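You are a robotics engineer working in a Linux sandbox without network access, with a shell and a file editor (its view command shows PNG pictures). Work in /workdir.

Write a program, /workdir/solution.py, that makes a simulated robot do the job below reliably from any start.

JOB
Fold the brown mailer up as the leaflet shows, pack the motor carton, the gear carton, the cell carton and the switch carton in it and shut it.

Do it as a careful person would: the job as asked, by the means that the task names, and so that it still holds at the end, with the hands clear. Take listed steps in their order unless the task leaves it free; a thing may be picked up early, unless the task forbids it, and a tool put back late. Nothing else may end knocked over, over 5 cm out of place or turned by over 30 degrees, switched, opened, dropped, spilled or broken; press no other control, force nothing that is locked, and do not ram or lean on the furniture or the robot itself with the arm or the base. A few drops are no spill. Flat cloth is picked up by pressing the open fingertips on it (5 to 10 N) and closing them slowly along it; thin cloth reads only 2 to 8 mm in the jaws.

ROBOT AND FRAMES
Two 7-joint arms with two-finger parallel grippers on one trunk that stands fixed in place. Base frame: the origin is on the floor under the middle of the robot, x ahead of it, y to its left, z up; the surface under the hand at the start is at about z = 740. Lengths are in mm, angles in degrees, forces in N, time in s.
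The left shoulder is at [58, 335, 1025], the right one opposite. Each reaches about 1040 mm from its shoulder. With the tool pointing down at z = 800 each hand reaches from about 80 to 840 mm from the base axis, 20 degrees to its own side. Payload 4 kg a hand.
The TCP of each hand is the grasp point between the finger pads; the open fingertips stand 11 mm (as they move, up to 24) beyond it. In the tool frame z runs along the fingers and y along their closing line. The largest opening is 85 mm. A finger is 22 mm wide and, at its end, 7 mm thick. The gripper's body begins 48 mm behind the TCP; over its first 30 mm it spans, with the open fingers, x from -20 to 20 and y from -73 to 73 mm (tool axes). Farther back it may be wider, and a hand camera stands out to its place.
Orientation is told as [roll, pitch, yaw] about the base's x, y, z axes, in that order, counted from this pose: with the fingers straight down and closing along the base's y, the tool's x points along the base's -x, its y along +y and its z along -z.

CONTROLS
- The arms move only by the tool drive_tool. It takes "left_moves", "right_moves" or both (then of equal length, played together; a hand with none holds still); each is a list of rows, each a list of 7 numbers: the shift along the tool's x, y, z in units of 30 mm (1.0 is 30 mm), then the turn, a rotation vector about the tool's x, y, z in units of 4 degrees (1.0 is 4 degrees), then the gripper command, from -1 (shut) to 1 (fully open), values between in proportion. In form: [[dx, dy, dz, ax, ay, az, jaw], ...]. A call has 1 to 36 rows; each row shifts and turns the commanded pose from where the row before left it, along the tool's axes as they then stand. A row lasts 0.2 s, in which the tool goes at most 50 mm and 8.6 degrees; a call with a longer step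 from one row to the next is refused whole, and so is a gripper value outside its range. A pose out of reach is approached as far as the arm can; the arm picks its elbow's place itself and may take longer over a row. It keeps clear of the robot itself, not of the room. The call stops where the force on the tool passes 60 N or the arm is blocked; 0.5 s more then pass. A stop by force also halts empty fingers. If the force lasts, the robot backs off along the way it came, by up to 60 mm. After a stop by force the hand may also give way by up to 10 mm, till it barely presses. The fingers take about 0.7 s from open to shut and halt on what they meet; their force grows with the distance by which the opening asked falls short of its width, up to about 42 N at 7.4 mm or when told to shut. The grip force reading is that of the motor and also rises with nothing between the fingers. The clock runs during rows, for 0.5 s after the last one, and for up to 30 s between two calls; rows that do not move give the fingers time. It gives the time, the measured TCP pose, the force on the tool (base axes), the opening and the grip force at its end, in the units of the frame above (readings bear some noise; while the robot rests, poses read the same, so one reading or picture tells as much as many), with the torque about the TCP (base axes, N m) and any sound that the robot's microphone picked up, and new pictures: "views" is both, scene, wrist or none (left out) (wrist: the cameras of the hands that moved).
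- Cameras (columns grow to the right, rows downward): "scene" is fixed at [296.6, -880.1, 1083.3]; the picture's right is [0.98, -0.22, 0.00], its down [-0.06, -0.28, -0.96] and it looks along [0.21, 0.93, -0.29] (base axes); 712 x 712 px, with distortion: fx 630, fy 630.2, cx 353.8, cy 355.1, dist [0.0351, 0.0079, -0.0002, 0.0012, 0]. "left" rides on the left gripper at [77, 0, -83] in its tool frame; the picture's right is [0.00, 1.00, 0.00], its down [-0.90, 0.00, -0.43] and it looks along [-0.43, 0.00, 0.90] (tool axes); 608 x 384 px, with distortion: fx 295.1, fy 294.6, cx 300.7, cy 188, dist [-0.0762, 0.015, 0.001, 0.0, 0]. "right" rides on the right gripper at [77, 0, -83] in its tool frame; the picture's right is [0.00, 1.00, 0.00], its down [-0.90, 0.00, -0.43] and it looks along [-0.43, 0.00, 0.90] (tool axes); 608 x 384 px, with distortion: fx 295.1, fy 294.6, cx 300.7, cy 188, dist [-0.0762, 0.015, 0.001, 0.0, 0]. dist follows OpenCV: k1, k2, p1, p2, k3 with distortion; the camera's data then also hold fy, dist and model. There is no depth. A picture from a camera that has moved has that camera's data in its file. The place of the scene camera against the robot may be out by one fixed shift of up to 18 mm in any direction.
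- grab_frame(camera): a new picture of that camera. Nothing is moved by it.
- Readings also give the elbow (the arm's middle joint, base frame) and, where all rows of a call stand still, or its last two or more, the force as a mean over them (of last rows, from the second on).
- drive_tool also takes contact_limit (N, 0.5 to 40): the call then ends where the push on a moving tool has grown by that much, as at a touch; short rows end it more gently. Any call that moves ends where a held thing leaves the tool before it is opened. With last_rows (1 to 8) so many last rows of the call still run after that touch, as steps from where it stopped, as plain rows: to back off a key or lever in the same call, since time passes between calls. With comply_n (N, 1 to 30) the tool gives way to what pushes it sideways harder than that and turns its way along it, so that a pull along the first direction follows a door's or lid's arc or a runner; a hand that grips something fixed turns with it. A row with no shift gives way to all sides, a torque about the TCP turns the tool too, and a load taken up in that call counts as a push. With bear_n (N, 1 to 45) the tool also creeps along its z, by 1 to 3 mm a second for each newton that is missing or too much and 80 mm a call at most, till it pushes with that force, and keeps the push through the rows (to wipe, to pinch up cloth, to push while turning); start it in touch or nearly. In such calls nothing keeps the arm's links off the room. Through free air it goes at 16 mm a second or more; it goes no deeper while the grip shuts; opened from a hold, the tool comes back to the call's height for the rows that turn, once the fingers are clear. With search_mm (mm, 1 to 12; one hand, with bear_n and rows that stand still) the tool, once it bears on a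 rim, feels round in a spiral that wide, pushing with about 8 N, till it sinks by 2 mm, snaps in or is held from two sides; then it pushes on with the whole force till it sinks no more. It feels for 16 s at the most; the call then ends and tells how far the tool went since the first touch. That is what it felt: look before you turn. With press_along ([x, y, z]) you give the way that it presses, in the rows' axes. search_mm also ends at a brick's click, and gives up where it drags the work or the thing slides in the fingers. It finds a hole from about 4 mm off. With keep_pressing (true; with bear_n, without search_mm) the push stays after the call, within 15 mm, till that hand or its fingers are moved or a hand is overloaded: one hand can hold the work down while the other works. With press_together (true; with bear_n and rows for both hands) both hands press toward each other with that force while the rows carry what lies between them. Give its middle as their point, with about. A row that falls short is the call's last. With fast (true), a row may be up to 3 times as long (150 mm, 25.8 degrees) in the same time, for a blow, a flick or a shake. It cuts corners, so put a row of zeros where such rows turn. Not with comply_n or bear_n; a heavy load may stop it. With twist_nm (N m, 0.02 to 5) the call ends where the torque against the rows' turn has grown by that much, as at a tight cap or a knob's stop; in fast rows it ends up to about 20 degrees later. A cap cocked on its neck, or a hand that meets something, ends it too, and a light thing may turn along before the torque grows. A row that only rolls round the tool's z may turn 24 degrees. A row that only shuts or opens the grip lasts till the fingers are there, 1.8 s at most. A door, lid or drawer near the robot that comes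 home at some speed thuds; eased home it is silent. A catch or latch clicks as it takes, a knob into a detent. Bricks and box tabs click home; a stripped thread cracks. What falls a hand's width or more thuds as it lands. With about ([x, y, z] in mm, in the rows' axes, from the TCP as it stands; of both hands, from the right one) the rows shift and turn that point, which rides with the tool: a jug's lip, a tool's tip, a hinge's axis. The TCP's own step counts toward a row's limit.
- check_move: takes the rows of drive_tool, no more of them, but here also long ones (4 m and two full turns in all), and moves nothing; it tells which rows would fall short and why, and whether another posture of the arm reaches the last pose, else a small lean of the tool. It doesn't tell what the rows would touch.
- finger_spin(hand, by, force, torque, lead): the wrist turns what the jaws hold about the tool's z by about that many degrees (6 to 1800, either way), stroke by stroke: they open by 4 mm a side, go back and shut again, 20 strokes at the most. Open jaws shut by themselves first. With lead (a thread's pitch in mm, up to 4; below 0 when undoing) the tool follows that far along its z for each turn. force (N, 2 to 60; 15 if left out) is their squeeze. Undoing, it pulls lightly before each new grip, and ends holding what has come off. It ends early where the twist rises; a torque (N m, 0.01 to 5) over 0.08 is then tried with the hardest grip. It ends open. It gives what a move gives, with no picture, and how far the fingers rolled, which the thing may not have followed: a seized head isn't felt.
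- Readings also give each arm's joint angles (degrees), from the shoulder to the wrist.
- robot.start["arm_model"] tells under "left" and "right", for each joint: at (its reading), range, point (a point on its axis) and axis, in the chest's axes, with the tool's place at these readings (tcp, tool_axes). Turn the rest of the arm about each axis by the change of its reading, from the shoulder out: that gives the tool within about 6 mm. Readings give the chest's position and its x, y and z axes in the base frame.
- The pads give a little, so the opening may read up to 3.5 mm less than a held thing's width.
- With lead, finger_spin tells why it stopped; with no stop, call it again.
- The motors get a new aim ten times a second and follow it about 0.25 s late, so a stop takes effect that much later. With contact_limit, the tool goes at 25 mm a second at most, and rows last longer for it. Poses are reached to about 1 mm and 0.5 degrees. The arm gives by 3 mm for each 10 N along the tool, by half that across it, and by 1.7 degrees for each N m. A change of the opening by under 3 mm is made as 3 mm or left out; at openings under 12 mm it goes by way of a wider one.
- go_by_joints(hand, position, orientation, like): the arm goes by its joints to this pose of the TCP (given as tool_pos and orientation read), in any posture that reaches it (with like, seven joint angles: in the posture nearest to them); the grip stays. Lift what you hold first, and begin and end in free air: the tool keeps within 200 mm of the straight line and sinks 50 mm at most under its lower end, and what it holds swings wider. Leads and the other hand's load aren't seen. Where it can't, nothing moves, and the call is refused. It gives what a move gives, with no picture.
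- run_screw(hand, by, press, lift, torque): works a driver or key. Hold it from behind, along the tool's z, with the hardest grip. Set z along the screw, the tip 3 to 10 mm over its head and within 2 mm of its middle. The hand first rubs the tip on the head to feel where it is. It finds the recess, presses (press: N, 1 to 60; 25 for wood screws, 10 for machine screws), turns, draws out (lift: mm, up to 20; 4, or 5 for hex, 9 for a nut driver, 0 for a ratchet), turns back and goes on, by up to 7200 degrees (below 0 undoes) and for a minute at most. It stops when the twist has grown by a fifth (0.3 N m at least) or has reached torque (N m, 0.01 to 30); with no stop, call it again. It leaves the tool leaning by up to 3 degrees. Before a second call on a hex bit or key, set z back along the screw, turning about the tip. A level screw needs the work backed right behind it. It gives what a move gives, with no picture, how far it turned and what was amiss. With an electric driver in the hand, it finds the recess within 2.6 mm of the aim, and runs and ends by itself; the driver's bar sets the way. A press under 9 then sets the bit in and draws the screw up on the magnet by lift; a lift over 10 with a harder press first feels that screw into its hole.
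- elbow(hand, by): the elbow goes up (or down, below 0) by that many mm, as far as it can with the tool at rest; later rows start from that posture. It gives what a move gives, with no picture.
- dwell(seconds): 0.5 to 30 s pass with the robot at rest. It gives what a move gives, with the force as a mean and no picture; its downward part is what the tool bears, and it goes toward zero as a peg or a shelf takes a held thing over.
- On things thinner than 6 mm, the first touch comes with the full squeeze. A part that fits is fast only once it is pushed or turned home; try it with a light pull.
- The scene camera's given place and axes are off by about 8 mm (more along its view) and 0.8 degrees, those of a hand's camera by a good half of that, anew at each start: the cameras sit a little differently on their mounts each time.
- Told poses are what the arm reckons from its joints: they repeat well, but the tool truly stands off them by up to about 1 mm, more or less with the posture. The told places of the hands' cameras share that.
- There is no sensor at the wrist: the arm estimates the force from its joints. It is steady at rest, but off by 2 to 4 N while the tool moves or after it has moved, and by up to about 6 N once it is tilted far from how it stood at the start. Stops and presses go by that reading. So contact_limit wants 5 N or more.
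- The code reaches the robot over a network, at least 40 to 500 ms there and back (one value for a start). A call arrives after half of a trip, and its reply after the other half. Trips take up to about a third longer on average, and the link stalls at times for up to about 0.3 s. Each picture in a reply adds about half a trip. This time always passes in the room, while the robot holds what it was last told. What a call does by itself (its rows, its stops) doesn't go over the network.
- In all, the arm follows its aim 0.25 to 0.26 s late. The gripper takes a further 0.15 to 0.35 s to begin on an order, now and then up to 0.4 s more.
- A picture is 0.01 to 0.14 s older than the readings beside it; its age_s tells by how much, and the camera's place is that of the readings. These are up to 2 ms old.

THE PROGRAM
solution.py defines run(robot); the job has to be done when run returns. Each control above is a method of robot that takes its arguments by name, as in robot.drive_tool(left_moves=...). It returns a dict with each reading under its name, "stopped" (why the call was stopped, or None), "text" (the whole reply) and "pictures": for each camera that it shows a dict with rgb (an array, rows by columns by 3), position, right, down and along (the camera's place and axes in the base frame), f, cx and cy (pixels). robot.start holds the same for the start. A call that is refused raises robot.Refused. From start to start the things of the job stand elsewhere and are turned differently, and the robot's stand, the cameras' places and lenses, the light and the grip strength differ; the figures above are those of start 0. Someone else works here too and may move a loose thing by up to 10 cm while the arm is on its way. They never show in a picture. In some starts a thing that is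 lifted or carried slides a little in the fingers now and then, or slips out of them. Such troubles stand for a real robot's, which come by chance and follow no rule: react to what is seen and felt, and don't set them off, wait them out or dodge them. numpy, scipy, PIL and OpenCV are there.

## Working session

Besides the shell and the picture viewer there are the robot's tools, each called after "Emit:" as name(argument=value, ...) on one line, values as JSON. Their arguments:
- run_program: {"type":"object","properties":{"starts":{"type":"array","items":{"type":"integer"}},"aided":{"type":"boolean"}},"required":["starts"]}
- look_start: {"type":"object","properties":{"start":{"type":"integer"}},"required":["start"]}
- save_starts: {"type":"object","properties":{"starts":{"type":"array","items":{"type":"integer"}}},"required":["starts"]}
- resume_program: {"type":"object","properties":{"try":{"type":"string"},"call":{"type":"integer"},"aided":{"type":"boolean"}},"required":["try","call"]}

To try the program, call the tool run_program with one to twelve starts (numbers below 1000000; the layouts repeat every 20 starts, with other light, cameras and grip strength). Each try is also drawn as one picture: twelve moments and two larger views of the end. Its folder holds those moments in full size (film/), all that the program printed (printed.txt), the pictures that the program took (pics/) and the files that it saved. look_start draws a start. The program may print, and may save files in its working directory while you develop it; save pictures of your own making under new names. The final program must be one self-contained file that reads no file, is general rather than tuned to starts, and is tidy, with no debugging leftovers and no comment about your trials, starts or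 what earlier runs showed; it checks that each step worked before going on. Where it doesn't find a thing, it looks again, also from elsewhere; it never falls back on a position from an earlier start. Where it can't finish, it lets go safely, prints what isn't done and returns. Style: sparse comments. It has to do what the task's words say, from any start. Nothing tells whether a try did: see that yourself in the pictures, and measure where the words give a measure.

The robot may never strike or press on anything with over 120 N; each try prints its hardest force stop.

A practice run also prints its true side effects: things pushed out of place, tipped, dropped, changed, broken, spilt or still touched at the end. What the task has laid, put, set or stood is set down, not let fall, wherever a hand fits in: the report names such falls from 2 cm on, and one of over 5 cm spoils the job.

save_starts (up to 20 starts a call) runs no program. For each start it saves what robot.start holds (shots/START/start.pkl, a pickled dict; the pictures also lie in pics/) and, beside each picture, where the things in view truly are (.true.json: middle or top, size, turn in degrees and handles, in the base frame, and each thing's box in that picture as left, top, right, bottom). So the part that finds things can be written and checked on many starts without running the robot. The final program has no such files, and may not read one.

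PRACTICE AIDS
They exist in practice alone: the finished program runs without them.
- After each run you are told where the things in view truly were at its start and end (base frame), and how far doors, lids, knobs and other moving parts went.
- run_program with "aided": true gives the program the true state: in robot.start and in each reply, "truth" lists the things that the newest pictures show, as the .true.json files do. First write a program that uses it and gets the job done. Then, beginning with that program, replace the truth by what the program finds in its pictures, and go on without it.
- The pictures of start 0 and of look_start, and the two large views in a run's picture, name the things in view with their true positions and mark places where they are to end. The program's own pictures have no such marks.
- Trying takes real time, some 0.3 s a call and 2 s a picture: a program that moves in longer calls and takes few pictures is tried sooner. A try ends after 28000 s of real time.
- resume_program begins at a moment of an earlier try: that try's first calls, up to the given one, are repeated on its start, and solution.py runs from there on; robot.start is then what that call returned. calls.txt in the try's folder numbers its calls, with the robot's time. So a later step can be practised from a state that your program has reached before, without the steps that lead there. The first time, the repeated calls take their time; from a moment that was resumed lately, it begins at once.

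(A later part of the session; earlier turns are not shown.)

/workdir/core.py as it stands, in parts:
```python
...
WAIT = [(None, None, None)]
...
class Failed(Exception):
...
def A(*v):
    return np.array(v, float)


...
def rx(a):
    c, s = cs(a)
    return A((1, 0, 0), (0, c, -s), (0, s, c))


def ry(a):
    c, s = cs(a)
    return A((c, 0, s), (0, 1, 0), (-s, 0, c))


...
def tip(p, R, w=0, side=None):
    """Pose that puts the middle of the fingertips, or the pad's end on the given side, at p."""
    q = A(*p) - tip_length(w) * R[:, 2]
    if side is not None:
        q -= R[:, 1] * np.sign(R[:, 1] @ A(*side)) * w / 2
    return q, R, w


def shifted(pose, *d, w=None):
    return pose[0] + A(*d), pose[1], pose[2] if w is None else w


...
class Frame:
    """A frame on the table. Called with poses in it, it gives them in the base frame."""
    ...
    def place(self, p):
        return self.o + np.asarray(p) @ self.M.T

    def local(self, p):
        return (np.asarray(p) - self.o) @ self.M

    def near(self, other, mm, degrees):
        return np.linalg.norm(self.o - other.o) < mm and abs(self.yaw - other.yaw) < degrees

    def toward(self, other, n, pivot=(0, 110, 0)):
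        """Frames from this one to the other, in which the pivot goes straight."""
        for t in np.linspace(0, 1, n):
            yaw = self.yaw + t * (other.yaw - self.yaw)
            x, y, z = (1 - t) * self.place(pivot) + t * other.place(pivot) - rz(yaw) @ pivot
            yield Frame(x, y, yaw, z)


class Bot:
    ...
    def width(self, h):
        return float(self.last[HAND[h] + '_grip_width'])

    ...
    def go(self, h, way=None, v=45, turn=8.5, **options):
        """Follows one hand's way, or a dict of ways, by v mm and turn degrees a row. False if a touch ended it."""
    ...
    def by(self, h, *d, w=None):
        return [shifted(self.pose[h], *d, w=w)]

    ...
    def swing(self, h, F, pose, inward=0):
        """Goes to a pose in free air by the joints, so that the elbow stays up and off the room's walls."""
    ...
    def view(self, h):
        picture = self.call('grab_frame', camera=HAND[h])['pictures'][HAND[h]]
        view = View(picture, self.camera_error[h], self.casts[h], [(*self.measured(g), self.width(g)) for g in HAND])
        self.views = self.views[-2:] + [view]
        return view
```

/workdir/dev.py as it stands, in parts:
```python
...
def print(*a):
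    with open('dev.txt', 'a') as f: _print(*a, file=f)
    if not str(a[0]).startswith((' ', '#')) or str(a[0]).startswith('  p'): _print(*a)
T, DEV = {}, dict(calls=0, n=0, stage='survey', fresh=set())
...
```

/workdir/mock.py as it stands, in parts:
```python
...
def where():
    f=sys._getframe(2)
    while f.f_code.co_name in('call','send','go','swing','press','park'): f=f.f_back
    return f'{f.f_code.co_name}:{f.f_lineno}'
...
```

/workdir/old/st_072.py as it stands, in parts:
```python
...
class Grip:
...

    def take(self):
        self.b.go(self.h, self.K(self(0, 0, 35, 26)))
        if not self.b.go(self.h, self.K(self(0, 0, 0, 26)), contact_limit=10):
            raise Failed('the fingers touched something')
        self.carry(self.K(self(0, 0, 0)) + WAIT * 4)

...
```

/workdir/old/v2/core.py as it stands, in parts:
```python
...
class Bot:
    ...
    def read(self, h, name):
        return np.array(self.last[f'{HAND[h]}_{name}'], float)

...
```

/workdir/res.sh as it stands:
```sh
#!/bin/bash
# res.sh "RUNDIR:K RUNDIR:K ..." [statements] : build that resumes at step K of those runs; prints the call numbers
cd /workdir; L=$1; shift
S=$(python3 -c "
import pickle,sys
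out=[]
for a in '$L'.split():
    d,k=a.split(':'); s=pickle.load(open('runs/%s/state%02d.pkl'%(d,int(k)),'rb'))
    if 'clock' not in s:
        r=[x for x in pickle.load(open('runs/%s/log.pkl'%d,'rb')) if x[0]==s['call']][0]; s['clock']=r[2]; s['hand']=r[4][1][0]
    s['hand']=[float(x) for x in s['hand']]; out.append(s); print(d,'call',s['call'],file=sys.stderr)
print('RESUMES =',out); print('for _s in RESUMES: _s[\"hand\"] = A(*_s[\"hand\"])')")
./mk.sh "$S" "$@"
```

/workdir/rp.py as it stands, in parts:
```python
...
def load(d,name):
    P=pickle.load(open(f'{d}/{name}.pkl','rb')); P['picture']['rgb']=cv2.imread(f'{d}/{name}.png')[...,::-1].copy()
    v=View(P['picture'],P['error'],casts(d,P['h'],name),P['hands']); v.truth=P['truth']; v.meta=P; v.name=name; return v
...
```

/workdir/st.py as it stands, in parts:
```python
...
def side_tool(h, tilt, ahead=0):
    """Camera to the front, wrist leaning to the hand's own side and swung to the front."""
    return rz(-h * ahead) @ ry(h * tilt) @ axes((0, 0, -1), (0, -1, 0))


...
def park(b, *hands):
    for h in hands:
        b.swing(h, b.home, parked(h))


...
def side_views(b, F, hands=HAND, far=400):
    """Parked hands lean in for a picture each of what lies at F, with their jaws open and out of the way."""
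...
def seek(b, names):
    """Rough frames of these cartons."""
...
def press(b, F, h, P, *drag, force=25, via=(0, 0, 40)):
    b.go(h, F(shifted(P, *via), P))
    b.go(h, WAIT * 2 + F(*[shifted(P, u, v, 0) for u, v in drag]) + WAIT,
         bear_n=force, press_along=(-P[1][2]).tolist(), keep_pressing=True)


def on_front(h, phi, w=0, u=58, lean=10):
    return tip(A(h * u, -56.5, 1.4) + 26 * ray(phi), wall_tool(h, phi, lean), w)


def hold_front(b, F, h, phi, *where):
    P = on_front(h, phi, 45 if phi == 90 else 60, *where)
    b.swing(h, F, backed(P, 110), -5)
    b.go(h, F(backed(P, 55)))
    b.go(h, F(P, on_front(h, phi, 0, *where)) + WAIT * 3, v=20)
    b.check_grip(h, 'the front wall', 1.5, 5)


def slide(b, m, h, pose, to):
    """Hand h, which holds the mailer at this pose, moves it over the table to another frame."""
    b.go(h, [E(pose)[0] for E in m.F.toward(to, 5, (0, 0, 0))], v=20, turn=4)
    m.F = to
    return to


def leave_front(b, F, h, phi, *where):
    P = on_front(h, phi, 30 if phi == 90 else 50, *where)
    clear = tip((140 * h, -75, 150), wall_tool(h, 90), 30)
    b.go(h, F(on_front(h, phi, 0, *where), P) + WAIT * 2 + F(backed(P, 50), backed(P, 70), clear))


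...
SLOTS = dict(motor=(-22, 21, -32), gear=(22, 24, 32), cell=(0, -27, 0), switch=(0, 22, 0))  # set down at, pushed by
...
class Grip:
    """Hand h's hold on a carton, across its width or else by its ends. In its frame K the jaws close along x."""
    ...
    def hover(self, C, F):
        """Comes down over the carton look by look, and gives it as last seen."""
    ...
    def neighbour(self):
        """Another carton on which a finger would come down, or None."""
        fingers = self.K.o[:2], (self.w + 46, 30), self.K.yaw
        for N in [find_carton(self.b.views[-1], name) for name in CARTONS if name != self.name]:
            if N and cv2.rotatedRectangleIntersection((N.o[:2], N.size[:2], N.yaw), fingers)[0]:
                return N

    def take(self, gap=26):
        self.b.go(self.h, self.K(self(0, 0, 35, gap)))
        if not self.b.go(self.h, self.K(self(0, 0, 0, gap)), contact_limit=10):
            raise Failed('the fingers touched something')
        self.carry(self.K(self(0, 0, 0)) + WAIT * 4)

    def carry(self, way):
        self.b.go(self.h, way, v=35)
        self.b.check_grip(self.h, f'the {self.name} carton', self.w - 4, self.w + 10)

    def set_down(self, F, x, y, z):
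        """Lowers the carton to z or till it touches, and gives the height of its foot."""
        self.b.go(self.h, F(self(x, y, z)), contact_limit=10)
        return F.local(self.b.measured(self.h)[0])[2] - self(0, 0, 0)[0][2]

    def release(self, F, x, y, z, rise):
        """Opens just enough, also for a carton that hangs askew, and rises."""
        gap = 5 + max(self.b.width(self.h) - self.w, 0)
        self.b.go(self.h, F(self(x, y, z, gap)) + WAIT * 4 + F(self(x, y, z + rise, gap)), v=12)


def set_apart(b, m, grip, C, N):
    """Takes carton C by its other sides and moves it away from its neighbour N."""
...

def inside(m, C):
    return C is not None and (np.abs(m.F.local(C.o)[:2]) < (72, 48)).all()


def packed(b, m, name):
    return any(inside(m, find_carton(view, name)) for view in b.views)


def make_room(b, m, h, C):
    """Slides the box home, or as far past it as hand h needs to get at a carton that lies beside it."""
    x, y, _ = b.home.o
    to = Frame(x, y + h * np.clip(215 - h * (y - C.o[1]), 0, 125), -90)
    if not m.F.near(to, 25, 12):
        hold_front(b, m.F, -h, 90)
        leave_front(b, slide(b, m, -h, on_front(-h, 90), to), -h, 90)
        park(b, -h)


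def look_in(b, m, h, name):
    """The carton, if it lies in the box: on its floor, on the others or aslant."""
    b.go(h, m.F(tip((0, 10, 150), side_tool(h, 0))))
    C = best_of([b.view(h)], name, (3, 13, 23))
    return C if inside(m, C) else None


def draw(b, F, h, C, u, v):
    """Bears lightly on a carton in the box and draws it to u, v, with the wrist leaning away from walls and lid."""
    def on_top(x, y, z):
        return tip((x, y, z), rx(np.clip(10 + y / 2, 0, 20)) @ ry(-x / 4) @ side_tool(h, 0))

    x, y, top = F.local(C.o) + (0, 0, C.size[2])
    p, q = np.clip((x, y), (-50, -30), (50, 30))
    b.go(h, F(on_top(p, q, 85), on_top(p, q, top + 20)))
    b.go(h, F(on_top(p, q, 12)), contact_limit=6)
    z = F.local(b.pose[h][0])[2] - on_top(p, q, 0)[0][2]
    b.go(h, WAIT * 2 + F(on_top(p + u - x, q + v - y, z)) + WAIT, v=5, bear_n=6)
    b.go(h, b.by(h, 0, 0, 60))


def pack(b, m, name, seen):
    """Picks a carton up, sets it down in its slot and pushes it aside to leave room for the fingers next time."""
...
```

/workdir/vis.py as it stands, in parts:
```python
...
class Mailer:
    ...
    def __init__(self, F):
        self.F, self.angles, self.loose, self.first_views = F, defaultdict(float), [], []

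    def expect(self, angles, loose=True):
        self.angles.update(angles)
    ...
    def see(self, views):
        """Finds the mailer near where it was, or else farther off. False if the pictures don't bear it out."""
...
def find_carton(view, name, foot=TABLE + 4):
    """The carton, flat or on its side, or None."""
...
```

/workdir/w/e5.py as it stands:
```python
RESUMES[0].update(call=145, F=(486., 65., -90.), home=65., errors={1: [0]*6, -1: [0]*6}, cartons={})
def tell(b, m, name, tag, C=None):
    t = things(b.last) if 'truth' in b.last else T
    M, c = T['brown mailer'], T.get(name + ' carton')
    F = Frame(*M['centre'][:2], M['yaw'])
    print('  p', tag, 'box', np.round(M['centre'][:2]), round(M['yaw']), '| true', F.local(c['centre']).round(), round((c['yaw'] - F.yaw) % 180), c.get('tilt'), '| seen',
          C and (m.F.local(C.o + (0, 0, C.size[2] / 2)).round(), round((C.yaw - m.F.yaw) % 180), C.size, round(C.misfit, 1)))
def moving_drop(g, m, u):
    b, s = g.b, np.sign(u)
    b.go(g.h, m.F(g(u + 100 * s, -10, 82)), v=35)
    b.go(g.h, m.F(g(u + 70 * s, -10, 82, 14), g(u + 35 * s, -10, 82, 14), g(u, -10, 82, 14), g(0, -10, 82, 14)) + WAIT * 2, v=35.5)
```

Emit:
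resume_program(try="067_start124", call=145, aided=true)

```text
start 124: the program ran to its end; ended at 554 s after 71 calls; force stops 0; side effects: kit motor was dropped, not set down; kit gear was dropped, not set down; motor carton was let fall 7 cm into its place; gear carton was let fall 8 cm into its place; picture: runs/074_start124/film.png
truly, at the start (base frame, mm): brown mailer middle [422.0, 76.0, 741.0], turned -144.0 degrees; motor carton middle [466.0, 429.0, 755.0], turned 90.0 degrees; brown mailer inside top [424.0, 73.0, 743.0], turned -144.0 degrees; gear carton middle [349.0, -292.0, 754.0], turned 30.0 degrees; cell carton middle [393.0, -368.0, 753.0], turned 26.0 degrees; switch carton middle [379.0, 423.0, 753.0], turned 95.0 degrees; brown mailer tuck flap middle [568.0, -127.0, 741.0], turned to -0.0 degrees (shut 90.0, open 0.0); brown mailer lid middle [521.0, -62.0, 741.0], turned to -0.0 degrees (shut 90.0, open 0.0); brown mailer right lid wing middle [442.0, -120.0, 741.0], turned to 0.0 degrees (shut 90.0, open 0.0); brown mailer left lid wing middle [601.0, -5.0, 741.0], turned to 0.0 degrees (shut 90.0, open 0.0); brown mailer back wall middle [472.0, 6.0, 741.0], turned to -0.0 degrees (shut 90.0, open 0.0); brown mailer left front ear middle [462.0, 208.0, 741.0], turned to -0.0 degrees (shut 90.0, open 0.0); brown mailer right back ear middle [382.0, -57.0, 741.0], turned to 0.0 degrees (shut 90.0, open 0.0); brown mailer left wall top middle [543.0, 164.0, 741.0], turned to 0.0 degrees (shut 90.0, open 0.0); brown mailer left inner wall middle [569.0, 182.0, 741.0], turned to 0.0 degrees (shut 90.0, open 0.0); brown mailer left outer wall middle [517.0, 145.0, 741.0], turned to -0.0 degrees (shut 90.0, open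 0.0)
truly, at the end (base frame, mm): brown mailer middle [507.0, 51.0, 741.0], turned -91.0 degrees; motor carton middle [506.0, 87.0, 754.0], turned -2.0 degrees; brown mailer inside top [511.0, 51.0, 743.0], turned -91.0 degrees; gear carton middle [493.0, -85.0, 750.0], turned 179.0 degrees; cell carton middle [393.0, -368.0, 753.0], turned 26.0 degrees; switch carton middle [379.0, 422.0, 753.0], turned 95.0 degrees; brown mailer tuck flap middle [567.0, 49.0, 935.0], turned to 0.3 degrees (shut 90.0, open 0.0); brown mailer lid middle [566.0, 50.0, 854.0], turned to -0.5 degrees (shut 90.0, open 0.0); brown mailer right lid wing middle [564.0, -49.0, 855.0], turned to -1.4 degrees (shut 90.0, open 0.0); brown mailer left lid wing middle [568.0, 148.0, 855.0], turned to 0.2 degrees (shut 90.0, open 0.0); brown mailer right wall top middle [505.0, -34.0, 800.0], turned to 84.1 degrees (shut 90.0, open 0.0); brown mailer left wall top middle [510.0, 136.0, 799.0], turned to 91.7 degrees (shut 90.0, open 0.0); brown mailer back wall middle [564.0, 50.0, 771.0], turned to 89.4 degrees (shut 90.0, open 0.0); brown mailer front wall middle [451.0, 52.0, 770.0], turned to 89.7 degrees (shut 90.0, open 0.0); brown mailer right inner wall middle [505.0, -30.0, 772.0], turned to 95.2 degrees (shut 90.0, open 0.0); brown mailer left inner wall middle [509.0, 132.0, 771.0], turned to 87.6 degrees (shut 90.0, open 0.0)
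truly, parts that move: brown mailer tuck flap turns from 90 (shut) to 0 (open) degrees: -0 at the start, -0 to 0.4 on the way, 0.3 at the end; brown mailer lid turns from 90 (shut) to 0 (open) degrees: -0 at the start, -8.2 to 6 on the way, -0.5 at the end; brown mailer right lid wing turns from 90 (shut) to 0 (open) degrees: 0 at the start, -2.4 to 0.6 on the way, -1.4 at the end; brown mailer left lid wing turns from 90 (shut) to 0 (open) degrees: 0 at the start, 0 to 0.3 on the way, 0.2 at the end; brown mailer back wall turns from 90 (shut) to 0 (open) degrees: -0 at the start, -0.1 to 139 on the way, 89.4 at the end; brown mailer left front ear turns from 90 (shut) to 0 (open) degrees: -0 at the start, -0 to 143.2 on the way, 89.5 at the end; brown mailer right back ear turns from 90 (shut) to 0 (open) degrees: 0 at the start, 0 to 127.2 on the way, 89.5 at the end; brown mailer left wall top turns from 90 (shut) to 0 (open) degrees: 0 at the start, 0 to 98.9 on the way, 91.7 at the end
  p look 20 box [486.  64.] -90 | true [-42.  -7.  14.] 90 180 | seen (array([-41.,  -9.,  14.]), 89, (58, 36, 22), np.float64(0.4))
  p look 20 box [503.  50.] -90 | true [-38.  -2.  14.] 89 180 | seen (array([-23.,  14.,  14.]), 89, (58, 36, 22), np.float64(0.5))
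  p look 20 box [508.  46.] -90 | true [-38.  -2.  14.] 89 180 | seen (array([-19.,  19.,  14.]), 89, (58, 36, 22), np.float64(0.4))
packing the motor carton: the fingers touched something
  p look 20 box [507.  51.] -91 | true [136. -12.  10.] 90 180 | seen None
end t 554.0 calls 216 clicks 0
```

```bash
cd /workdir && python3 - <<'E'
s=open('st.py').read()
a=s.index('def inside(m, C):'); z=s.index('# Lid\n')
new='''def inside(m, C):
    return C is not None and (np.abs(m.F.local(C.o)[:2]) < (72, 48)).all()


def packed(b, m, name):
    return not m.underway and any(inside(m, find_carton(view, name)) for view in b.views)


def beside(m, h):
    return Frame(*m.F.place((280 * h, -10, 0))[:2], m.F.yaw - 20 * h)


def make_room(b, m, h, C):
    """Slides the box home, or as far past it as hand h needs to get at a carton that lies beside it."""
    x, y, _ = b.home.o
    to = Frame(x, y + h * np.clip(215 - h * (y - C.o[1]), 0, 125), -90)
    if not m.F.near(to, 25, 12):
        hold_front(b, m.F, -h, 90)
        leave_front(b, slide(b, m, -h, on_front(-h, 90), to), -h, 90)
        park(b, -h)


def fetch(b, m, grip, u, v):
    """Takes the carton under the hand and lowers it into the box, or else puts it back. Gives its foot's height."""
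    h, m.underway = grip.h, True
    grip.take()
    way = [E(grip(0, 0, 45))[0] for E in grip.K.toward(beside(m, h), 5, (0, 0, 0))]
    try:
        grip.carry(way)
        if not m.see(side_views(b, m.F, [-h])):
            raise Failed('the box is not found')
        grip.carry(m.F(grip(200 * h, -10, 82)))
        grip.carry(m.F(grip(u, -10, 82), grip(u, v, 72)))
        height = grip.set_down(m.F, u, v, 2)
        if height > 30:
            b.go(h, m.F(grip(u, v, 90), grip(u, -10, 90), grip(200 * h, -10, 90)))
            raise Failed('it does not go down')
        return height
    except Failed:
        if b.width(h) > 10:
            b.go(h, b.by(h, 0, 0, 10) + way[::-1], v=35)
            grip.set_down(grip.K, 0, 0, -4)
        raise


def draw(b, F, h, C, u, v):
    """The other hand holds the box down by its far wall, while hand h draws a carton in it to u, v by its top."""
    def on_top(x, y, z):
        return tip((x, y, z), rx(np.clip(10 + y / 2, 0, 20)) @ ry(-x / 4) @ side_tool(h, 0))

    P, (x, y, _) = tip((-80 * h, 0, 67), side_tool(-h, 35)), F.local(C.o)
    b.swing(-h, F, shifted(P, -60 * h, -20, 110), 6)
    press(b, F, -h, P, force=15)
    p, q = np.clip((x, y), (-50, -30), (50, 30))
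    b.go(h, F(on_top(p, q, 95), on_top(p, q, 65)))
    b.go(h, F(on_top(p, q, 12)), contact_limit=6)
    z = F.local(b.pose[h][0])[2] - on_top(p, q, 0)[0][2]
    b.go(h, WAIT * 2 + F(on_top(p + u - x, q + v - y, z)) + WAIT, v=5, bear_n=6)
    b.go(h, b.by(h, 0, 0, 60))
    b.go(-h, F(shifted(P, 0, 0, 20), shifted(P, -90 * h, -30, 110)))
    park(b, -h)


def retrieve(b, m, grip, u, v):
    """Picks up a carton that has fallen into the box and lowers it into its slot. Gives its foot's height."""
    h, F = grip.h, m.F
    b.swing(h, beside(m, h), (A(0, 0, 180), grip.R, 0), 6)
    for draws_left in (2, 1, 0):
        b.go(h, F(tip((0, 10, 150), side_tool(h, 0))))
        C = best_of([b.view(h)], grip.name, (3, 13, 23))
        if not inside(m, C):
            raise Failed('it is not seen in the box')
        if not draws_left or np.linalg.norm(F.local(C.o)[:2] - (u / 2, v)) < 7:
            break
        draw(b, F, h, C, u / 2, v)
    turn = np.clip((C.yaw + 90 * grip.across - F.yaw + 90) % 180 - 90, -20, 20)
    K, grip.w = Frame(*C.o[:2], F.yaw + turn), C.size[grip.across]
    b.go(h, K(grip(0, 0, 100, 14), grip(0, 0, 50, 14)))
    b.go(h, K(grip(0, 0, 3, 14)), contact_limit=8)
    grip.carry(b.by(h, 0, 0, 1) + b.by(h, 0, 0, 1, w=0) + WAIT * 4)
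    grip.carry(b.by(h, 0, 0, 25) + F(grip(u, v, 35)))
    return grip.set_down(F, u, v, 2)


def pack(b, m, name, seen):
    """Sets a carton down in its slot and pushes it aside to leave room for the fingers next time."""
    def behind(gap, z):
        return tip((u - np.sign(push) * (grip.w / 2 + 13 + gap), v + 2, z), grip.R)

    C = seen.pop(name, None) or best_of(b.views[-2:], name) or seek(b, [name])[name]
    h, (u, v, push) = 1 if C.o[1] < m.F.o[1] else -1, SLOTS[name]
    grip = Grip(b, h, name, name != 'cell')
    if not inside(m, C):
        make_room(b, m, h, C)
        C, N = grip.hover(C, m.F), grip.neighbour()
        if N:
            return set_apart(b, m, grip, C, N)
        height = fetch(b, m, grip, u, v)
    elif m.underway:
        height = retrieve(b, m, grip, u, v)
    else:
        return
    F, m.underway = m.F, False
    grip.release(F, u, v, max(height, 2.5), 24)
    if push and height < 10:
        b.go(h, F(behind(5, C.size[2] + 20)) + WAIT * 2 + F(behind(5, 11)), v=15)
        b.go(h, F(behind(-abs(push), 11), behind(3 - abs(push), 14)), v=7)
    b.go(h, b.by(h, 0, 0, 40) + F(grip(u / 2, 0, 125)))
    b.view(h)
    b.go(h, beside(m, h)(grip(0, 0, 150)))
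    park(b, h)


'''
s=s[:a]+new+s[z:]
s=s.replace('''    def take(self, gap=26):
        self.b.go(self.h, self.K(self(0, 0, 35, gap)))
        if not self.b.go(self.h, self.K(self(0, 0, 0, gap)), contact_limit=10):
''','''    def take(self):
        self.b.go(self.h, self.K(self(0, 0, 35, 26)))
        if not self.b.go(self.h, self.K(self(0, 0, 0, 26)), contact_limit=10):
''')
s=s.replace('''    def carry(self, way):
        self.b.go(self.h, way, v=35)
''','''    def carry(self, way, **options):
        self.b.go(self.h, way, v=35, **options)
''')
s=s.replace('''        self.b.go(self.h, F(self(x, y, z)), contact_limit=10)
        return F.local''','''        self.carry(F(self(x, y, z)), contact_limit=10)
        return F.local''')
open('st.py','w').write(s)
s=open('vis.py').read()
s=s.replace('''        self.F, self.angles, self.loose, self.first_views = F, defaultdict(float), [], []
''','''        self.F, self.angles, self.loose, self.first_views = F, defaultdict(float), [], []
        self.underway = False  # a carton has been taken and not yet set down in it
''')
open('vis.py','w').write(s)
E
cat > w/e6.py <<'E'
def drop_at(**where):
    _carry = Grip.carry
    def carry(g, way, **k):
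        b, m = g.b, DEV['m']
        if g.name in where and len(way) == 2 and way[0][0][2] > 800:
            u, v, z = where.pop(g.name); print('FAULT', g.name, u, v, z)
            b.go(g.h, m.F(g(u, -10, 82), g(u, v, z)), v=35); b.go(g.h, b.by(g.h, 0, 0, 0, w=g.w + 16) + WAIT * 2 + b.by(g.h, 0, 0, 0, w=0) + WAIT * 2)
        _carry(g, way, **k)
    Grip.carry = carry
_step3, _best = step, best_of
def step(b, m, *a):
    DEV['m'] = m; _step3(b, m, *a)
def best_of(views, name, feet=(4,)):
    C = _best(views, name, feet)
    if len(feet) > 1 or DEV['m'].underway: tell(DEV['b'], DEV['m'], name, views[0].name, C)
    return C
E
./res.sh "046_start51:6" "$(cat w/e5.py)" "$(cat w/e6.py)" "drop_at(motor=(-58,-10,82), gear=(40,-10,82), cell=(40,-10,82), switch=(-35,-10,82)); STOP_AFTER=9"
```

```text
046_start51 call 148
```

Emit:
resume_program(try="067_start124", call=145, aided=true)

```text
start 124: the program ran to its end; ended at 1088 s after 285 calls; force stops 0; side effects: kit motor was dropped, not set down; kit gear was dropped, not set down; kit cell was dropped, not set down; motor carton was let fall 7 cm into its place; gear carton was let fall 5 cm into its place; cell carton was let fall 6 cm into its place; picture: runs/075_start124/film.png
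truly, at the start (base frame, mm): brown mailer middle [422.0, 76.0, 741.0], turned -144.0 degrees; motor carton middle [466.0, 429.0, 755.0], turned 90.0 degrees; brown mailer inside top [424.0, 73.0, 743.0], turned -144.0 degrees; gear carton middle [349.0, -292.0, 754.0], turned 30.0 degrees; cell carton middle [393.0, -368.0, 753.0], turned 26.0 degrees; switch carton middle [379.0, 423.0, 753.0], turned 95.0 degrees; brown mailer tuck flap middle [568.0, -127.0, 741.0], turned to -0.0 degrees (shut 90.0, open 0.0); brown mailer lid middle [521.0, -62.0, 741.0], turned to -0.0 degrees (shut 90.0, open 0.0); brown mailer right lid wing middle [442.0, -120.0, 741.0], turned to 0.0 degrees (shut 90.0, open 0.0); brown mailer left lid wing middle [601.0, -5.0, 741.0], turned to 0.0 degrees (shut 90.0, open 0.0); brown mailer back wall middle [472.0, 6.0, 741.0], turned to -0.0 degrees (shut 90.0, open 0.0); brown mailer left front ear middle [462.0, 208.0, 741.0], turned to -0.0 degrees (shut 90.0, open 0.0); brown mailer right back ear middle [382.0, -57.0, 741.0], turned to 0.0 degrees (shut 90.0, open 0.0); brown mailer left wall top middle [543.0, 164.0, 741.0], turned to 0.0 degrees (shut 90.0, open 0.0); brown mailer left inner wall middle [569.0, 182.0, 741.0], turned to 0.0 degrees (shut 90.0, open 0.0); brown mailer left outer wall middle [517.0, 145.0, 741.0], turned to -0.0 degrees (shut 90.0, open 0.0)
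truly, at the end (base frame, mm): brown mailer middle [487.0, 65.0, 741.0], turned -90.0 degrees; motor carton middle [513.0, 117.0, 754.0], turned 0.0 degrees; brown mailer inside top [491.0, 65.0, 743.0], turned -90.0 degrees; gear carton middle [513.0, 11.0, 753.0], turned 179.0 degrees; cell carton middle [459.0, 57.0, 759.0], turned 88.0 degrees; switch carton middle [510.0, 63.0, 760.0], turned 0.0 degrees; brown mailer right lid wing middle [546.0, -33.0, 855.0], turned to -1.3 degrees (shut 90.0, open 0.0); brown mailer left lid wing middle [546.0, 164.0, 855.0], turned to 0.2 degrees (shut 90.0, open 0.0); white kit tray middle [423.0, 426.0, 745.0], turned 94.0 degrees; white kit tray middle [371.0, -330.0, 745.0], turned 30.0 degrees; brown mailer tuck flap middle [547.0, 65.0, 935.0], turned to 0.3 degrees (shut 90.0, open 0.0); brown mailer right wall top middle [487.0, -20.0, 800.0], turned to 84.6 degrees (shut 90.0, open 0.0); brown mailer left wall top middle [487.0, 150.0, 799.0], turned to 91.2 degrees (shut 90.0, open 0.0); brown mailer right outer wall middle [487.0, -23.0, 771.0], turned to 89.5 degrees (shut 90.0, open 0.0); brown mailer left outer wall middle [487.0, 154.0, 771.0], turned to 89.5 degrees (shut 90.0, open 0.0); brown mailer right front ear middle [456.0, -20.0, 769.0], turned to 89.5 degrees (shut 90.0, open 0.0)
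truly, parts that move: brown mailer tuck flap turns from 90 (shut) to 0 (open) degrees: -0 at the start, -0 to 0.3 on the way, 0.3 at the end; brown mailer lid turns from 90 (shut) to 0 (open) degrees: -0 at the start, -1.2 to -0 on the way, -1 at the end; brown mailer right lid wing turns from 90 (shut) to 0 (open) degrees: 0 at the start, -1.4 to 0 on the way, -1.3 at the end; brown mailer left lid wing turns from 90 (shut) to 0 (open) degrees: 0 at the start, 0 to 0.2 on the way, 0.2 at the end; brown mailer back wall turns from 90 (shut) to 0 (open) degrees: -0 at the start, -0 to 89.6 on the way, 89.6 at the end; brown mailer left front ear turns from 90 (shut) to 0 (open) degrees: -0 at the start, -0 to 90 on the way, 89.5 at the end; brown mailer right back ear turns from 90 (shut) to 0 (open) degrees: 0 at the start, 0 to 89.5 on the way, 89.5 at the end; brown mailer left wall top turns from 90 (shut) to 0 (open) degrees: 0 at the start, 0 to 91.4 on the way, 91.2 at the end
 [-56.  -9.  14.] 90 0 | seen (array([-56., -10.,  15.]), 92, (58, 36, 22), np.float64(0.7))
  p v508 box [486.  65.] -90 | true [-56.  -9.  14.] 90 0 | seen (array([-56., -12.,  14.]), 90, (58, 36, 22), np.float64(0.5))
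  p v509 box [486.  65.] -90 | true [-14.  25.  14.] 90 0 | seen (array([-14.,  22.,  14.]), 90, (58, 36, 22), np.float64(0.6))
FAULT gear 40 -10 82
packing the gear carton: the gear carton is not in the right hand
  p v518 box [486.  65.] -90 | true [ 43. -13.  13.] 92 0 | seen (array([ 43., -14.,  14.]), 93, (48, 36, 20), np.float64(0.9))
  p v520 box [486.  65.] -90 | true [ 43. -13.  13.] 92 0 | seen (array([ 42., -14.,  13.]), 93, (48, 36, 20), np.float64(0.6))
  p v521 box [486.  65.] -90 | true [10. 24. 13.] 94 0 | seen (array([ 9., 24., 13.]), 94, (48, 36, 20), np.float64(0.8))
FAULT cell 40 -10 82
packing the cell carton: the cell carton is not in the right hand
  p v530 box [486.  65.] -90 | true [ 41. -31.  19.] 179 90 | seen (array([ 41., -34.,  20.]), 177, (56, 18, 32), np.float64(1.0))
  p v532 box [486.  65.] -90 | true [ 41. -31.  19.] 179 90 | seen (array([ 41., -33.,  19.]), 179, (56, 18, 32), np.float64(1.1))
  p v533 box [487.  65.] -90 | true [ -1. -26.  19.] 0 90 | seen (array([ -3., -26.,  19.]), 0, (56, 18, 32), np.float64(1.3))
FAULT switch -35 -10 82
packing the switch carton: the switch carton is not in the left hand
  p v542 box [487.  65.] -90 | true [-38. -10.  40.] 87 22 | seen (array([-32., -11.,  13.]), 89, (52, 34, 18), np.float64(0.6))
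  p v544 box [487.  65.] -90 | true [-38. -10.  40.] 87 22 | seen (array([-38., -12.,  32.]), 86, (52, 34, 18), np.float64(0.8))
  p v545 box [487.  65.] -90 | true [-36.   8.  34.] 71 0 | seen (array([-36.,   6.,  32.]), 72, (52, 34, 18), np.float64(0.5))
  p v546 box [487.  65.] -90 | true [-17.  12.  22.] 80 50 | seen (array([-19.,  13.,  12.]), 81, (52, 34, 18), np.float64(1.5))
packing the switch carton: the switch carton is not in the left hand
  p v547 box [487.  65.] -90 | true [-10.  10.  20.] 78 90 | seen (array([-9.,  9., 21.]), 82, (52, 18, 34), np.float64(1.0))
  p v549 box [487.  65.] -90 | true [-10.  10.  20.] 78 90 | seen (array([-10.,  10.,  20.]), 74, (52, 18, 34), np.float64(1.7))
  p v550 box [487.  65.] -90 | true [-6. 18. 20.] 78 90 | seen (array([-5., 16., 20.]), 76, (52, 18, 34), np.float64(1.7))
  p v551 box [487.  65.] -90 | true [-4. 22. 20.] 78 90 | seen (array([-3., 21., 20.]), 77, (52, 18, 34), np.float64(1.2))
end t 1088.1 calls 430 clicks 0
```

```bash
cd /workdir && python3 - <<'E'
s=open('st.py').read()
s=s.replace("grip.carry(m.F(grip(u, -10, 82), grip(u, v, 72)))","grip.carry(m.F(grip(60 * h, -10, 82), grip(u, v, 45)))")
open('st.py','w').write(s)
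E
sed -i 's/b.go(g.h, m.F(g(u, -10, 82), g(u, v, z)), v=35)/b.go(g.h, m.F(g(60 * g.h, -10, 82), g(u, v, z)), v=35)/' w/e6.py
./res.sh "046_start51:6" "$(cat w/e5.py)" "$(cat w/e6.py)" "drop_at(motor=(-22,21,45), gear=(45,3,67), cell=(25,-20,60), switch=(0,22,45))"
```

```text
046_start51 call 148
```

Emit:
resume_program(try="067_start124", call=145, aided=true)

```text
start 124: the program ran to its end; ended at 833 s after 183 calls; force stops 0; side effects: kit gear was dropped, not set down; gear carton was let fall 6 cm into its place; picture: runs/076_start124/film.png
truly, at the start (base frame, mm): brown mailer middle [422.0, 76.0, 741.0], turned -144.0 degrees; motor carton middle [466.0, 429.0, 755.0], turned 90.0 degrees; brown mailer inside top [424.0, 73.0, 743.0], turned -144.0 degrees; gear carton middle [349.0, -292.0, 754.0], turned 30.0 degrees; cell carton middle [393.0, -368.0, 753.0], turned 26.0 degrees; switch carton middle [379.0, 423.0, 753.0], turned 95.0 degrees; brown mailer tuck flap middle [568.0, -127.0, 741.0], turned to -0.0 degrees (shut 90.0, open 0.0); brown mailer lid middle [521.0, -62.0, 741.0], turned to -0.0 degrees (shut 90.0, open 0.0); brown mailer right lid wing middle [442.0, -120.0, 741.0], turned to 0.0 degrees (shut 90.0, open 0.0); brown mailer left lid wing middle [601.0, -5.0, 741.0], turned to 0.0 degrees (shut 90.0, open 0.0); brown mailer back wall middle [472.0, 6.0, 741.0], turned to -0.0 degrees (shut 90.0, open 0.0); brown mailer left front ear middle [462.0, 208.0, 741.0], turned to -0.0 degrees (shut 90.0, open 0.0); brown mailer right back ear middle [382.0, -57.0, 741.0], turned to 0.0 degrees (shut 90.0, open 0.0); brown mailer left wall top middle [543.0, 164.0, 741.0], turned to 0.0 degrees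 (shut 90.0, open 0.0); brown mailer left inner wall middle [569.0, 182.0, 741.0], turned to 0.0 degrees (shut 90.0, open 0.0); brown mailer left outer wall middle [517.0, 145.0, 741.0], turned to -0.0 degrees (shut 90.0, open 0.0)
truly, at the end (base frame, mm): brown mailer middle [487.0, 64.0, 741.0], turned -90.0 degrees; motor carton middle [510.0, 88.0, 754.0], turned 2.0 degrees; brown mailer inside top [491.0, 64.0, 743.0], turned -90.0 degrees; gear carton middle [513.0, 49.0, 753.0], turned -177.0 degrees; cell carton middle [393.0, -368.0, 753.0], turned 26.0 degrees; switch carton middle [379.0, 423.0, 753.0], turned 95.0 degrees; brown mailer right lid wing middle [545.0, -34.0, 855.0], turned to -1.3 degrees (shut 90.0, open 0.0); brown mailer left lid wing middle [546.0, 162.0, 855.0], turned to 0.2 degrees (shut 90.0, open 0.0); white kit tray middle [422.0, 426.0, 745.0], turned 94.0 degrees; white kit tray middle [371.0, -330.0, 745.0], turned 30.0 degrees; brown mailer tuck flap middle [547.0, 64.0, 935.0], turned to 0.3 degrees (shut 90.0, open 0.0); brown mailer right wall top middle [486.0, -21.0, 800.0], turned to 84.2 degrees (shut 90.0, open 0.0); brown mailer left wall top middle [487.0, 149.0, 800.0], turned to 88.1 degrees (shut 90.0, open 0.0); brown mailer right outer wall middle [486.0, -24.0, 771.0], turned to 89.5 degrees (shut 90.0, open 0.0); brown mailer left outer wall middle [487.0, 153.0, 771.0], turned to 89.5 degrees (shut 90.0, open 0.0); brown mailer right front ear middle [455.0, -21.0, 769.0], turned to 89.5 degrees (shut 90.0, open 0.0)
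truly, parts that move: brown mailer tuck flap turns from 90 (shut) to 0 (open) degrees: -0 at the start, -0 to 0.3 on the way, 0.3 at the end; brown mailer lid turns from 90 (shut) to 0 (open) degrees: -0 at the start, -1.2 to -0 on the way, -1.1 at the end; brown mailer right lid wing turns from 90 (shut) to 0 (open) degrees: 0 at the start, -1.4 to 0 on the way, -1.3 at the end; brown mailer left lid wing turns from 90 (shut) to 0 (open) degrees: 0 at the start, 0 to 0.2 on the way, 0.2 at the end; brown mailer back wall turns from 90 (shut) to 0 (open) degrees: -0 at the start, -0 to 89.5 on the way, 89.5 at the end; brown mailer left front ear turns from 90 (shut) to 0 (open) degrees: -0 at the start, -0 to 90 on the way, 89.5 at the end; brown mailer right back ear turns from 90 (shut) to 0 (open) degrees: 0 at the start, 0 to 89.5 on the way, 89.5 at the end; brown mailer left wall top turns from 90 (shut) to 0 (open) degrees: 0 at the start, 0 to 88.2 on the way, 88.1 at the end
FAULT motor -22 21 45
packing the motor carton: the motor carton is not in the left hand
  p v506 box [486.  65.] -90 | true [-19.  21.  14.] 90 0 | seen (array([-20.,  21.,  15.]), 92, (58, 36, 22), np.float64(0.6))
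  p v508 box [486.  65.] -90 | true [-19.  21.  14.] 90 0 | seen (array([-19.,  19.,  14.]), 89, (58, 36, 22), np.float64(0.6))
  p v509 box [486.  65.] -90 | true [-12.  26.  14.] 91 0 | seen (array([-12.,  24.,  14.]), 92, (58, 36, 22), np.float64(0.6))
FAULT gear 45 3 67
packing the gear carton: the gear carton is not in the right hand
  p v518 box [486.  64.] -90 | true [47.  1. 13.] 91 0 | seen (array([47.,  0., 14.]), 92, (48, 36, 20), np.float64(0.8))
  p v520 box [486.  64.] -90 | true [47.  1. 13.] 91 0 | seen (array([47.,  1., 13.]), 92, (48, 36, 20), np.float64(0.7))
  p v521 box [486.  64.] -90 | true [11. 28. 13.] 92 0 | seen (array([11., 28., 13.]), 93, (48, 36, 20), np.float64(1.3))
packing the gear carton: the gear carton is not in the right hand
  p v522 box [486.  64.] -90 | true [14. 28. 13.] 92 0 | seen (array([15., 27., 14.]), 89, (48, 36, 20), np.float64(1.0))
  p v524 box [486.  64.] -90 | true [14. 28. 13.] 92 0 | seen (array([14., 28., 13.]), 93, (48, 36, 20), np.float64(0.9))
packing the gear carton: the gear carton is not in the right hand
  p v525 box [486.  64.] -90 | true [17. 28. 13.] 92 0 | seen (array([18., 27., 14.]), 89, (48, 36, 20), np.float64(0.6))
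  p v527 box [486.  64.] -90 | true [17. 28. 13.] 92 0 | seen (array([17., 28., 13.]), 94, (48, 36, 20), np.float64(0.9))
packing the gear carton: the gear carton is not in the right hand
  p v528 box [487.  65.] -90 | true [20. 27. 13.] 92 0 | seen (array([20., 27., 14.]), 90, (48, 36, 20), np.float64(0.7))
  p v530 box [487.  65.] -90 | true [20. 27. 13.] 92 0 | seen (array([19., 28., 13.]), 93, (48, 36, 20), np.float64(1.0))
  p v531 box [487.  65.] -90 | true [12. 27. 13.] 93 0 | seen (array([11., 27., 13.]), 93, (48, 36, 20), np.float64(1.1))
packing the gear carton: the gear carton is not in the right hand
Not done (it did not work): packing the gear carton, packing the cell carton, packing the switch carton, bending the flaps, putting the wings in, shutting the lid
end t 833.3 calls 328 clicks 0
```

```bash
cd /workdir && cat lg.py; python3 - <<'E'
import pickle,numpy as np
np.set_printoptions(precision=1,suppress=True,linewidth=200)
L=pickle.load(open('runs/076_start124/log.pkl','rb'))
def loc(p): d=np.array(p)-(486,65,740); return np.array([-d[1],d[0],d[2]])
for c,w,t,st,H in L:
    if 160<c<215:
        h=-1; print(c,w,t,(st or '')[:50],loc(H[h][0]),loc(H[h][1]),np.round(H[h][2]),H[h][3])
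E
```

```text
import sys,pickle,glob,numpy as np
# lg.py RUNDIR from to [q]
L=pickle.load(open(glob.glob(f'runs/{sys.argv[1]}*/log.pkl')[0],'rb')); a,b=map(int,sys.argv[2:4]); f=lambda v:' '.join('%.0f'%x for x in v); last={}
for n,at,t,why,H in L:
    if a<=n<=b:
        s=f'{n} {at} t{t:.0f}'
        for h,(p,c,F,w,q,el) in H.items():
            if h in last and np.allclose(last[h],np.r_[c,w],atol=.4) and np.linalg.norm(F)<5: continue
            s+=f" |{'R' if h>0 else 'L'} {f(p)}"+(f' e[{f(p-c)}]' if 'go_by' not in at and 2<np.linalg.norm(p-c)<70 else '')+(f' F[{f(F)}]' if np.linalg.norm(F)>3 else '')+f' w{w:.1f}'+(f' q[{f(q)}] el{el[1]:.0f}' if len(sys.argv)>4 else '')
        print(s,(why or '')[:60])
    last={h:np.r_[v[1],v[3]] for h,v in H.items()}
161 fetch:972 472.9  [-277.8  -16.    74.3] [-278.   -15.6   74.8] [-1.  1. -2.] 36.0
162 carry:915 474.2  [-197.2  -14.5  112.1] [-197.7  -13.7  111.8] [-2.  2. -2.] 36.0
163 carry:1358 476.1  [-18.2  14.6  74.3] [-19.4  15.9  74.8] [-2.  1. -1.] 36.0
164 carry:1358 479.1  [-19.   15.3  74.6] [-19.4  15.9  74.8] [-1.  0. -2.] 0.0
165 carry:915 480.5  [-19.   15.4  74.3] [-19.4  15.9  74.8] [-2.  1. -1.] 0.0
166 loosen:1167 483.0  [-19.   15.2  74.5] [-19.   15.4  74.3] [-2.  3. -1.] 0.0
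167 loosen:1167 485.4  [-19.6  -2.5 121.4] [-19.1  -1.7 121.3] [-1.  2. -2.] 20.0
168 rise:1170 486.3  [-19.3  -2.3 121.1] [-19.1  -1.7 121.3] [-1.  2. -2.] 20.0
169 rise:1170 487.7  [-19.7  -2.7 300.8] [-19.1  -1.7 300. ] [-2.  1. -2.] 20.0
170 <lambda>:1173 489.1  [-19.5  -2.7 300.4] [-19.1  -1.7 300. ] [-2.  0. -2.] 20.0
171 <lambda>:1173 491.8  [-310.3  -21.9  319.8] [-19.1  -1.7 300. ] [-1. -0. -0.] 20.0
172 look:549 494.5  [-157.1   11.   301. ] [-157.1   10.6  301.6] [-2.  3. -0.] 85.2
175 look:549 497.8  [-310.1  -22.9  320.6] [-310.  -22.  320.] [-1. -0. -1.] 0.0
176 retrieve:1009 501.7  [-278.9   -6.7  179.8] [-310.  -22.  320.] [-0.  2. -1.] 0.0
177 retrieve:1011 503.8  [  2.7  11.6 174.2] [  1.9  11.4 174.2] [-1.  1. -1.] 0.0
179 draw:994 516.7  [  2.   11.3 174.2] [  1.9  11.4 174.2] [ 0.  2. -2.] 0.0
180 draw:995 518.1  [  1.9  11.2 174.2] [  1.9  11.4 174.2] [ 1.  1. -2.] 0.0
181 draw:995 519.4  [  2.   11.1 174.3] [  1.9  11.4 174.2] [ 1.  1. -2.] 0.0
182 draw:997 520.8  [-14.6  12.1  88.4] [-15.4  12.7  87.7] [ 0.  0. -1.] 0.0
183 draw:998 523.3 stopped in row 2 (left hand): the force on the too [-15.6  11.2  51.6] [-15.4  12.7  34.7] [-3.  1. -3.] 0.0
184 draw:1000 525.0  [-7.8 16.  51.5] [-8.  14.2 51.6] [-3.  3.  3.] 0.0
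185 draw:1001 526.0  [ -8.   15.4 108.1] [ -7.8  16.  111.5] [-1. -0. -3.] 0.0
186 draw:1002 527.6  [ -7.9  15.7 107.8] [ -7.8  16.  111.5] [-2. -0. -2.] 0.0
187 draw:1003 539.9  [ -8.1  15.8 107.8] [ -7.8  16.  111.5] [-2. -0. -1.] 0.0
188 retrieve:1011 541.2  [  1.5  11.3 171. ] [  1.9  11.4 174.2] [-2.  1. -3.] 0.0
190 retrieve:1020 543.3  [-9.4 19.8 76. ] [-9.7 19.3 79.8] [-1.  2. -2.] 50.0
191 retrieve:1021 545.8  [-9.7 19.2 29.4] [-9.7 19.3 32.8] [-3.  3. -0.] 50.0
192 carry:915 548.1  [-9.5 18.5 30.9] [-9.7 19.3 33.8] [-2.  1. -0.] 36.0
193 carry:915 549.1  [-19.4  16.2  61.9] [-20.1  16.7  64.8] [-1.  0. -2.] 36.0
194 carry:915 551.0 stopped in row 1 (left hand): the force on the too [-19.7  16.7  41.5] [-20.1  16.7  31.8] [-1.  1. -1.] 36.0
195 release:926 553.2  [-20.   16.6  66.1] [-20.1  16.7  65.5] [-2.  0. -2.] 40.8
196 pack:1050 554.5  [ -9.6  -5.4 155.3] [ -9.3  -4.4 154.8] [-1.  2. -1.] 0.0
198 pack:1052 557.4  [-275.6  -12.3  179.2] [-276.3  -12.1  179.8] [-3.  2. -2.] 0.0
199 pack:1053 560.8  [-309.3  -21.5  319.8] [-276.3  -12.1  179.8] [-1.  1. -1.] 0.0
200 look:549 564.6  [-158.    10.8  301.5] [-157.7   11.4  301.6] [-2.  1. -1.] 85.2
203 look:549 567.9  [-311.1  -22.7  320.6] [-310.  -22.  320.] [-2.  0. -2.] 0.0
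204 seek:562 569.1  [-310.8  -22.5  320.3] [-310.  -22.  320.] [-2. -0. -2.] 0.0
207 seek:569 570.6  [-310.7  -22.5  320.4] [-310.  -22.  320.] [-2. -0. -2.] 0.0
208 hover:888 574.8  [-310.8  -22.5  320.4] [-310.  -22.  320.] [-2.  0. -0.] 0.0
209 hover:890 576.1  [-310.7  -22.5  320.4] [-310.  -22.  320.] [-2.  0. -1.] 0.0
211 hover:890 577.5  [-310.8  -22.4  320.3] [-310.  -22.  320.] [-2.  0. -1.] 0.0
213 take:909 578.8  [-310.7  -22.4  320.4] [-310.  -22.  320.] [-2.  0. -1.] 0.0
214 take:910 580.8  [-310.8  -22.5  320.4] [-310.  -22.  320.] [-2.  0. -1.] 0.0
```

```bash
cd /workdir && python3 - <<'E'
s=open('st.py').read()
old=s[s.index("    h, F = grip.h, m.F\n    b.swing(h, beside"):s.index("    turn = np.clip((C.yaw + 90 * grip.across")]
new='''    h, F, free = grip.h, m.F, (u / 2, min(v, 19))
    above, aside = tip((0, 10, 150), side_tool(h, 0)), tip((0, 0, 160), grip.R)
    for draws_left in (2, 1, 0):
        b.swing(h, beside(m, h), aside, 6)
        b.go(h, F(above))
        C = best_of([b.view(h)], grip.name, (3, 13, 23))
        if not inside(m, C):
            raise Failed('it is not seen in the box')
        if not draws_left or np.linalg.norm(F.local(C.o)[:2] - free) < 7:
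            break
        draw(b, F, h, C, *free)
        b.go(h, F(above) + beside(m, h)(aside))
'''
s=s.replace(old,new).replace("if push and height < 10:","if push and height < 16:")
open('st.py','w').write(s)
E
./res.sh "046_start51:6" "$(cat w/e5.py)" "$(cat w/e6.py)" "drop_at(motor=(-22,21,45), gear=(45,3,67), cell=(25,-20,60), switch=(0,22,45))"
```

```text
046_start51 call 148
```

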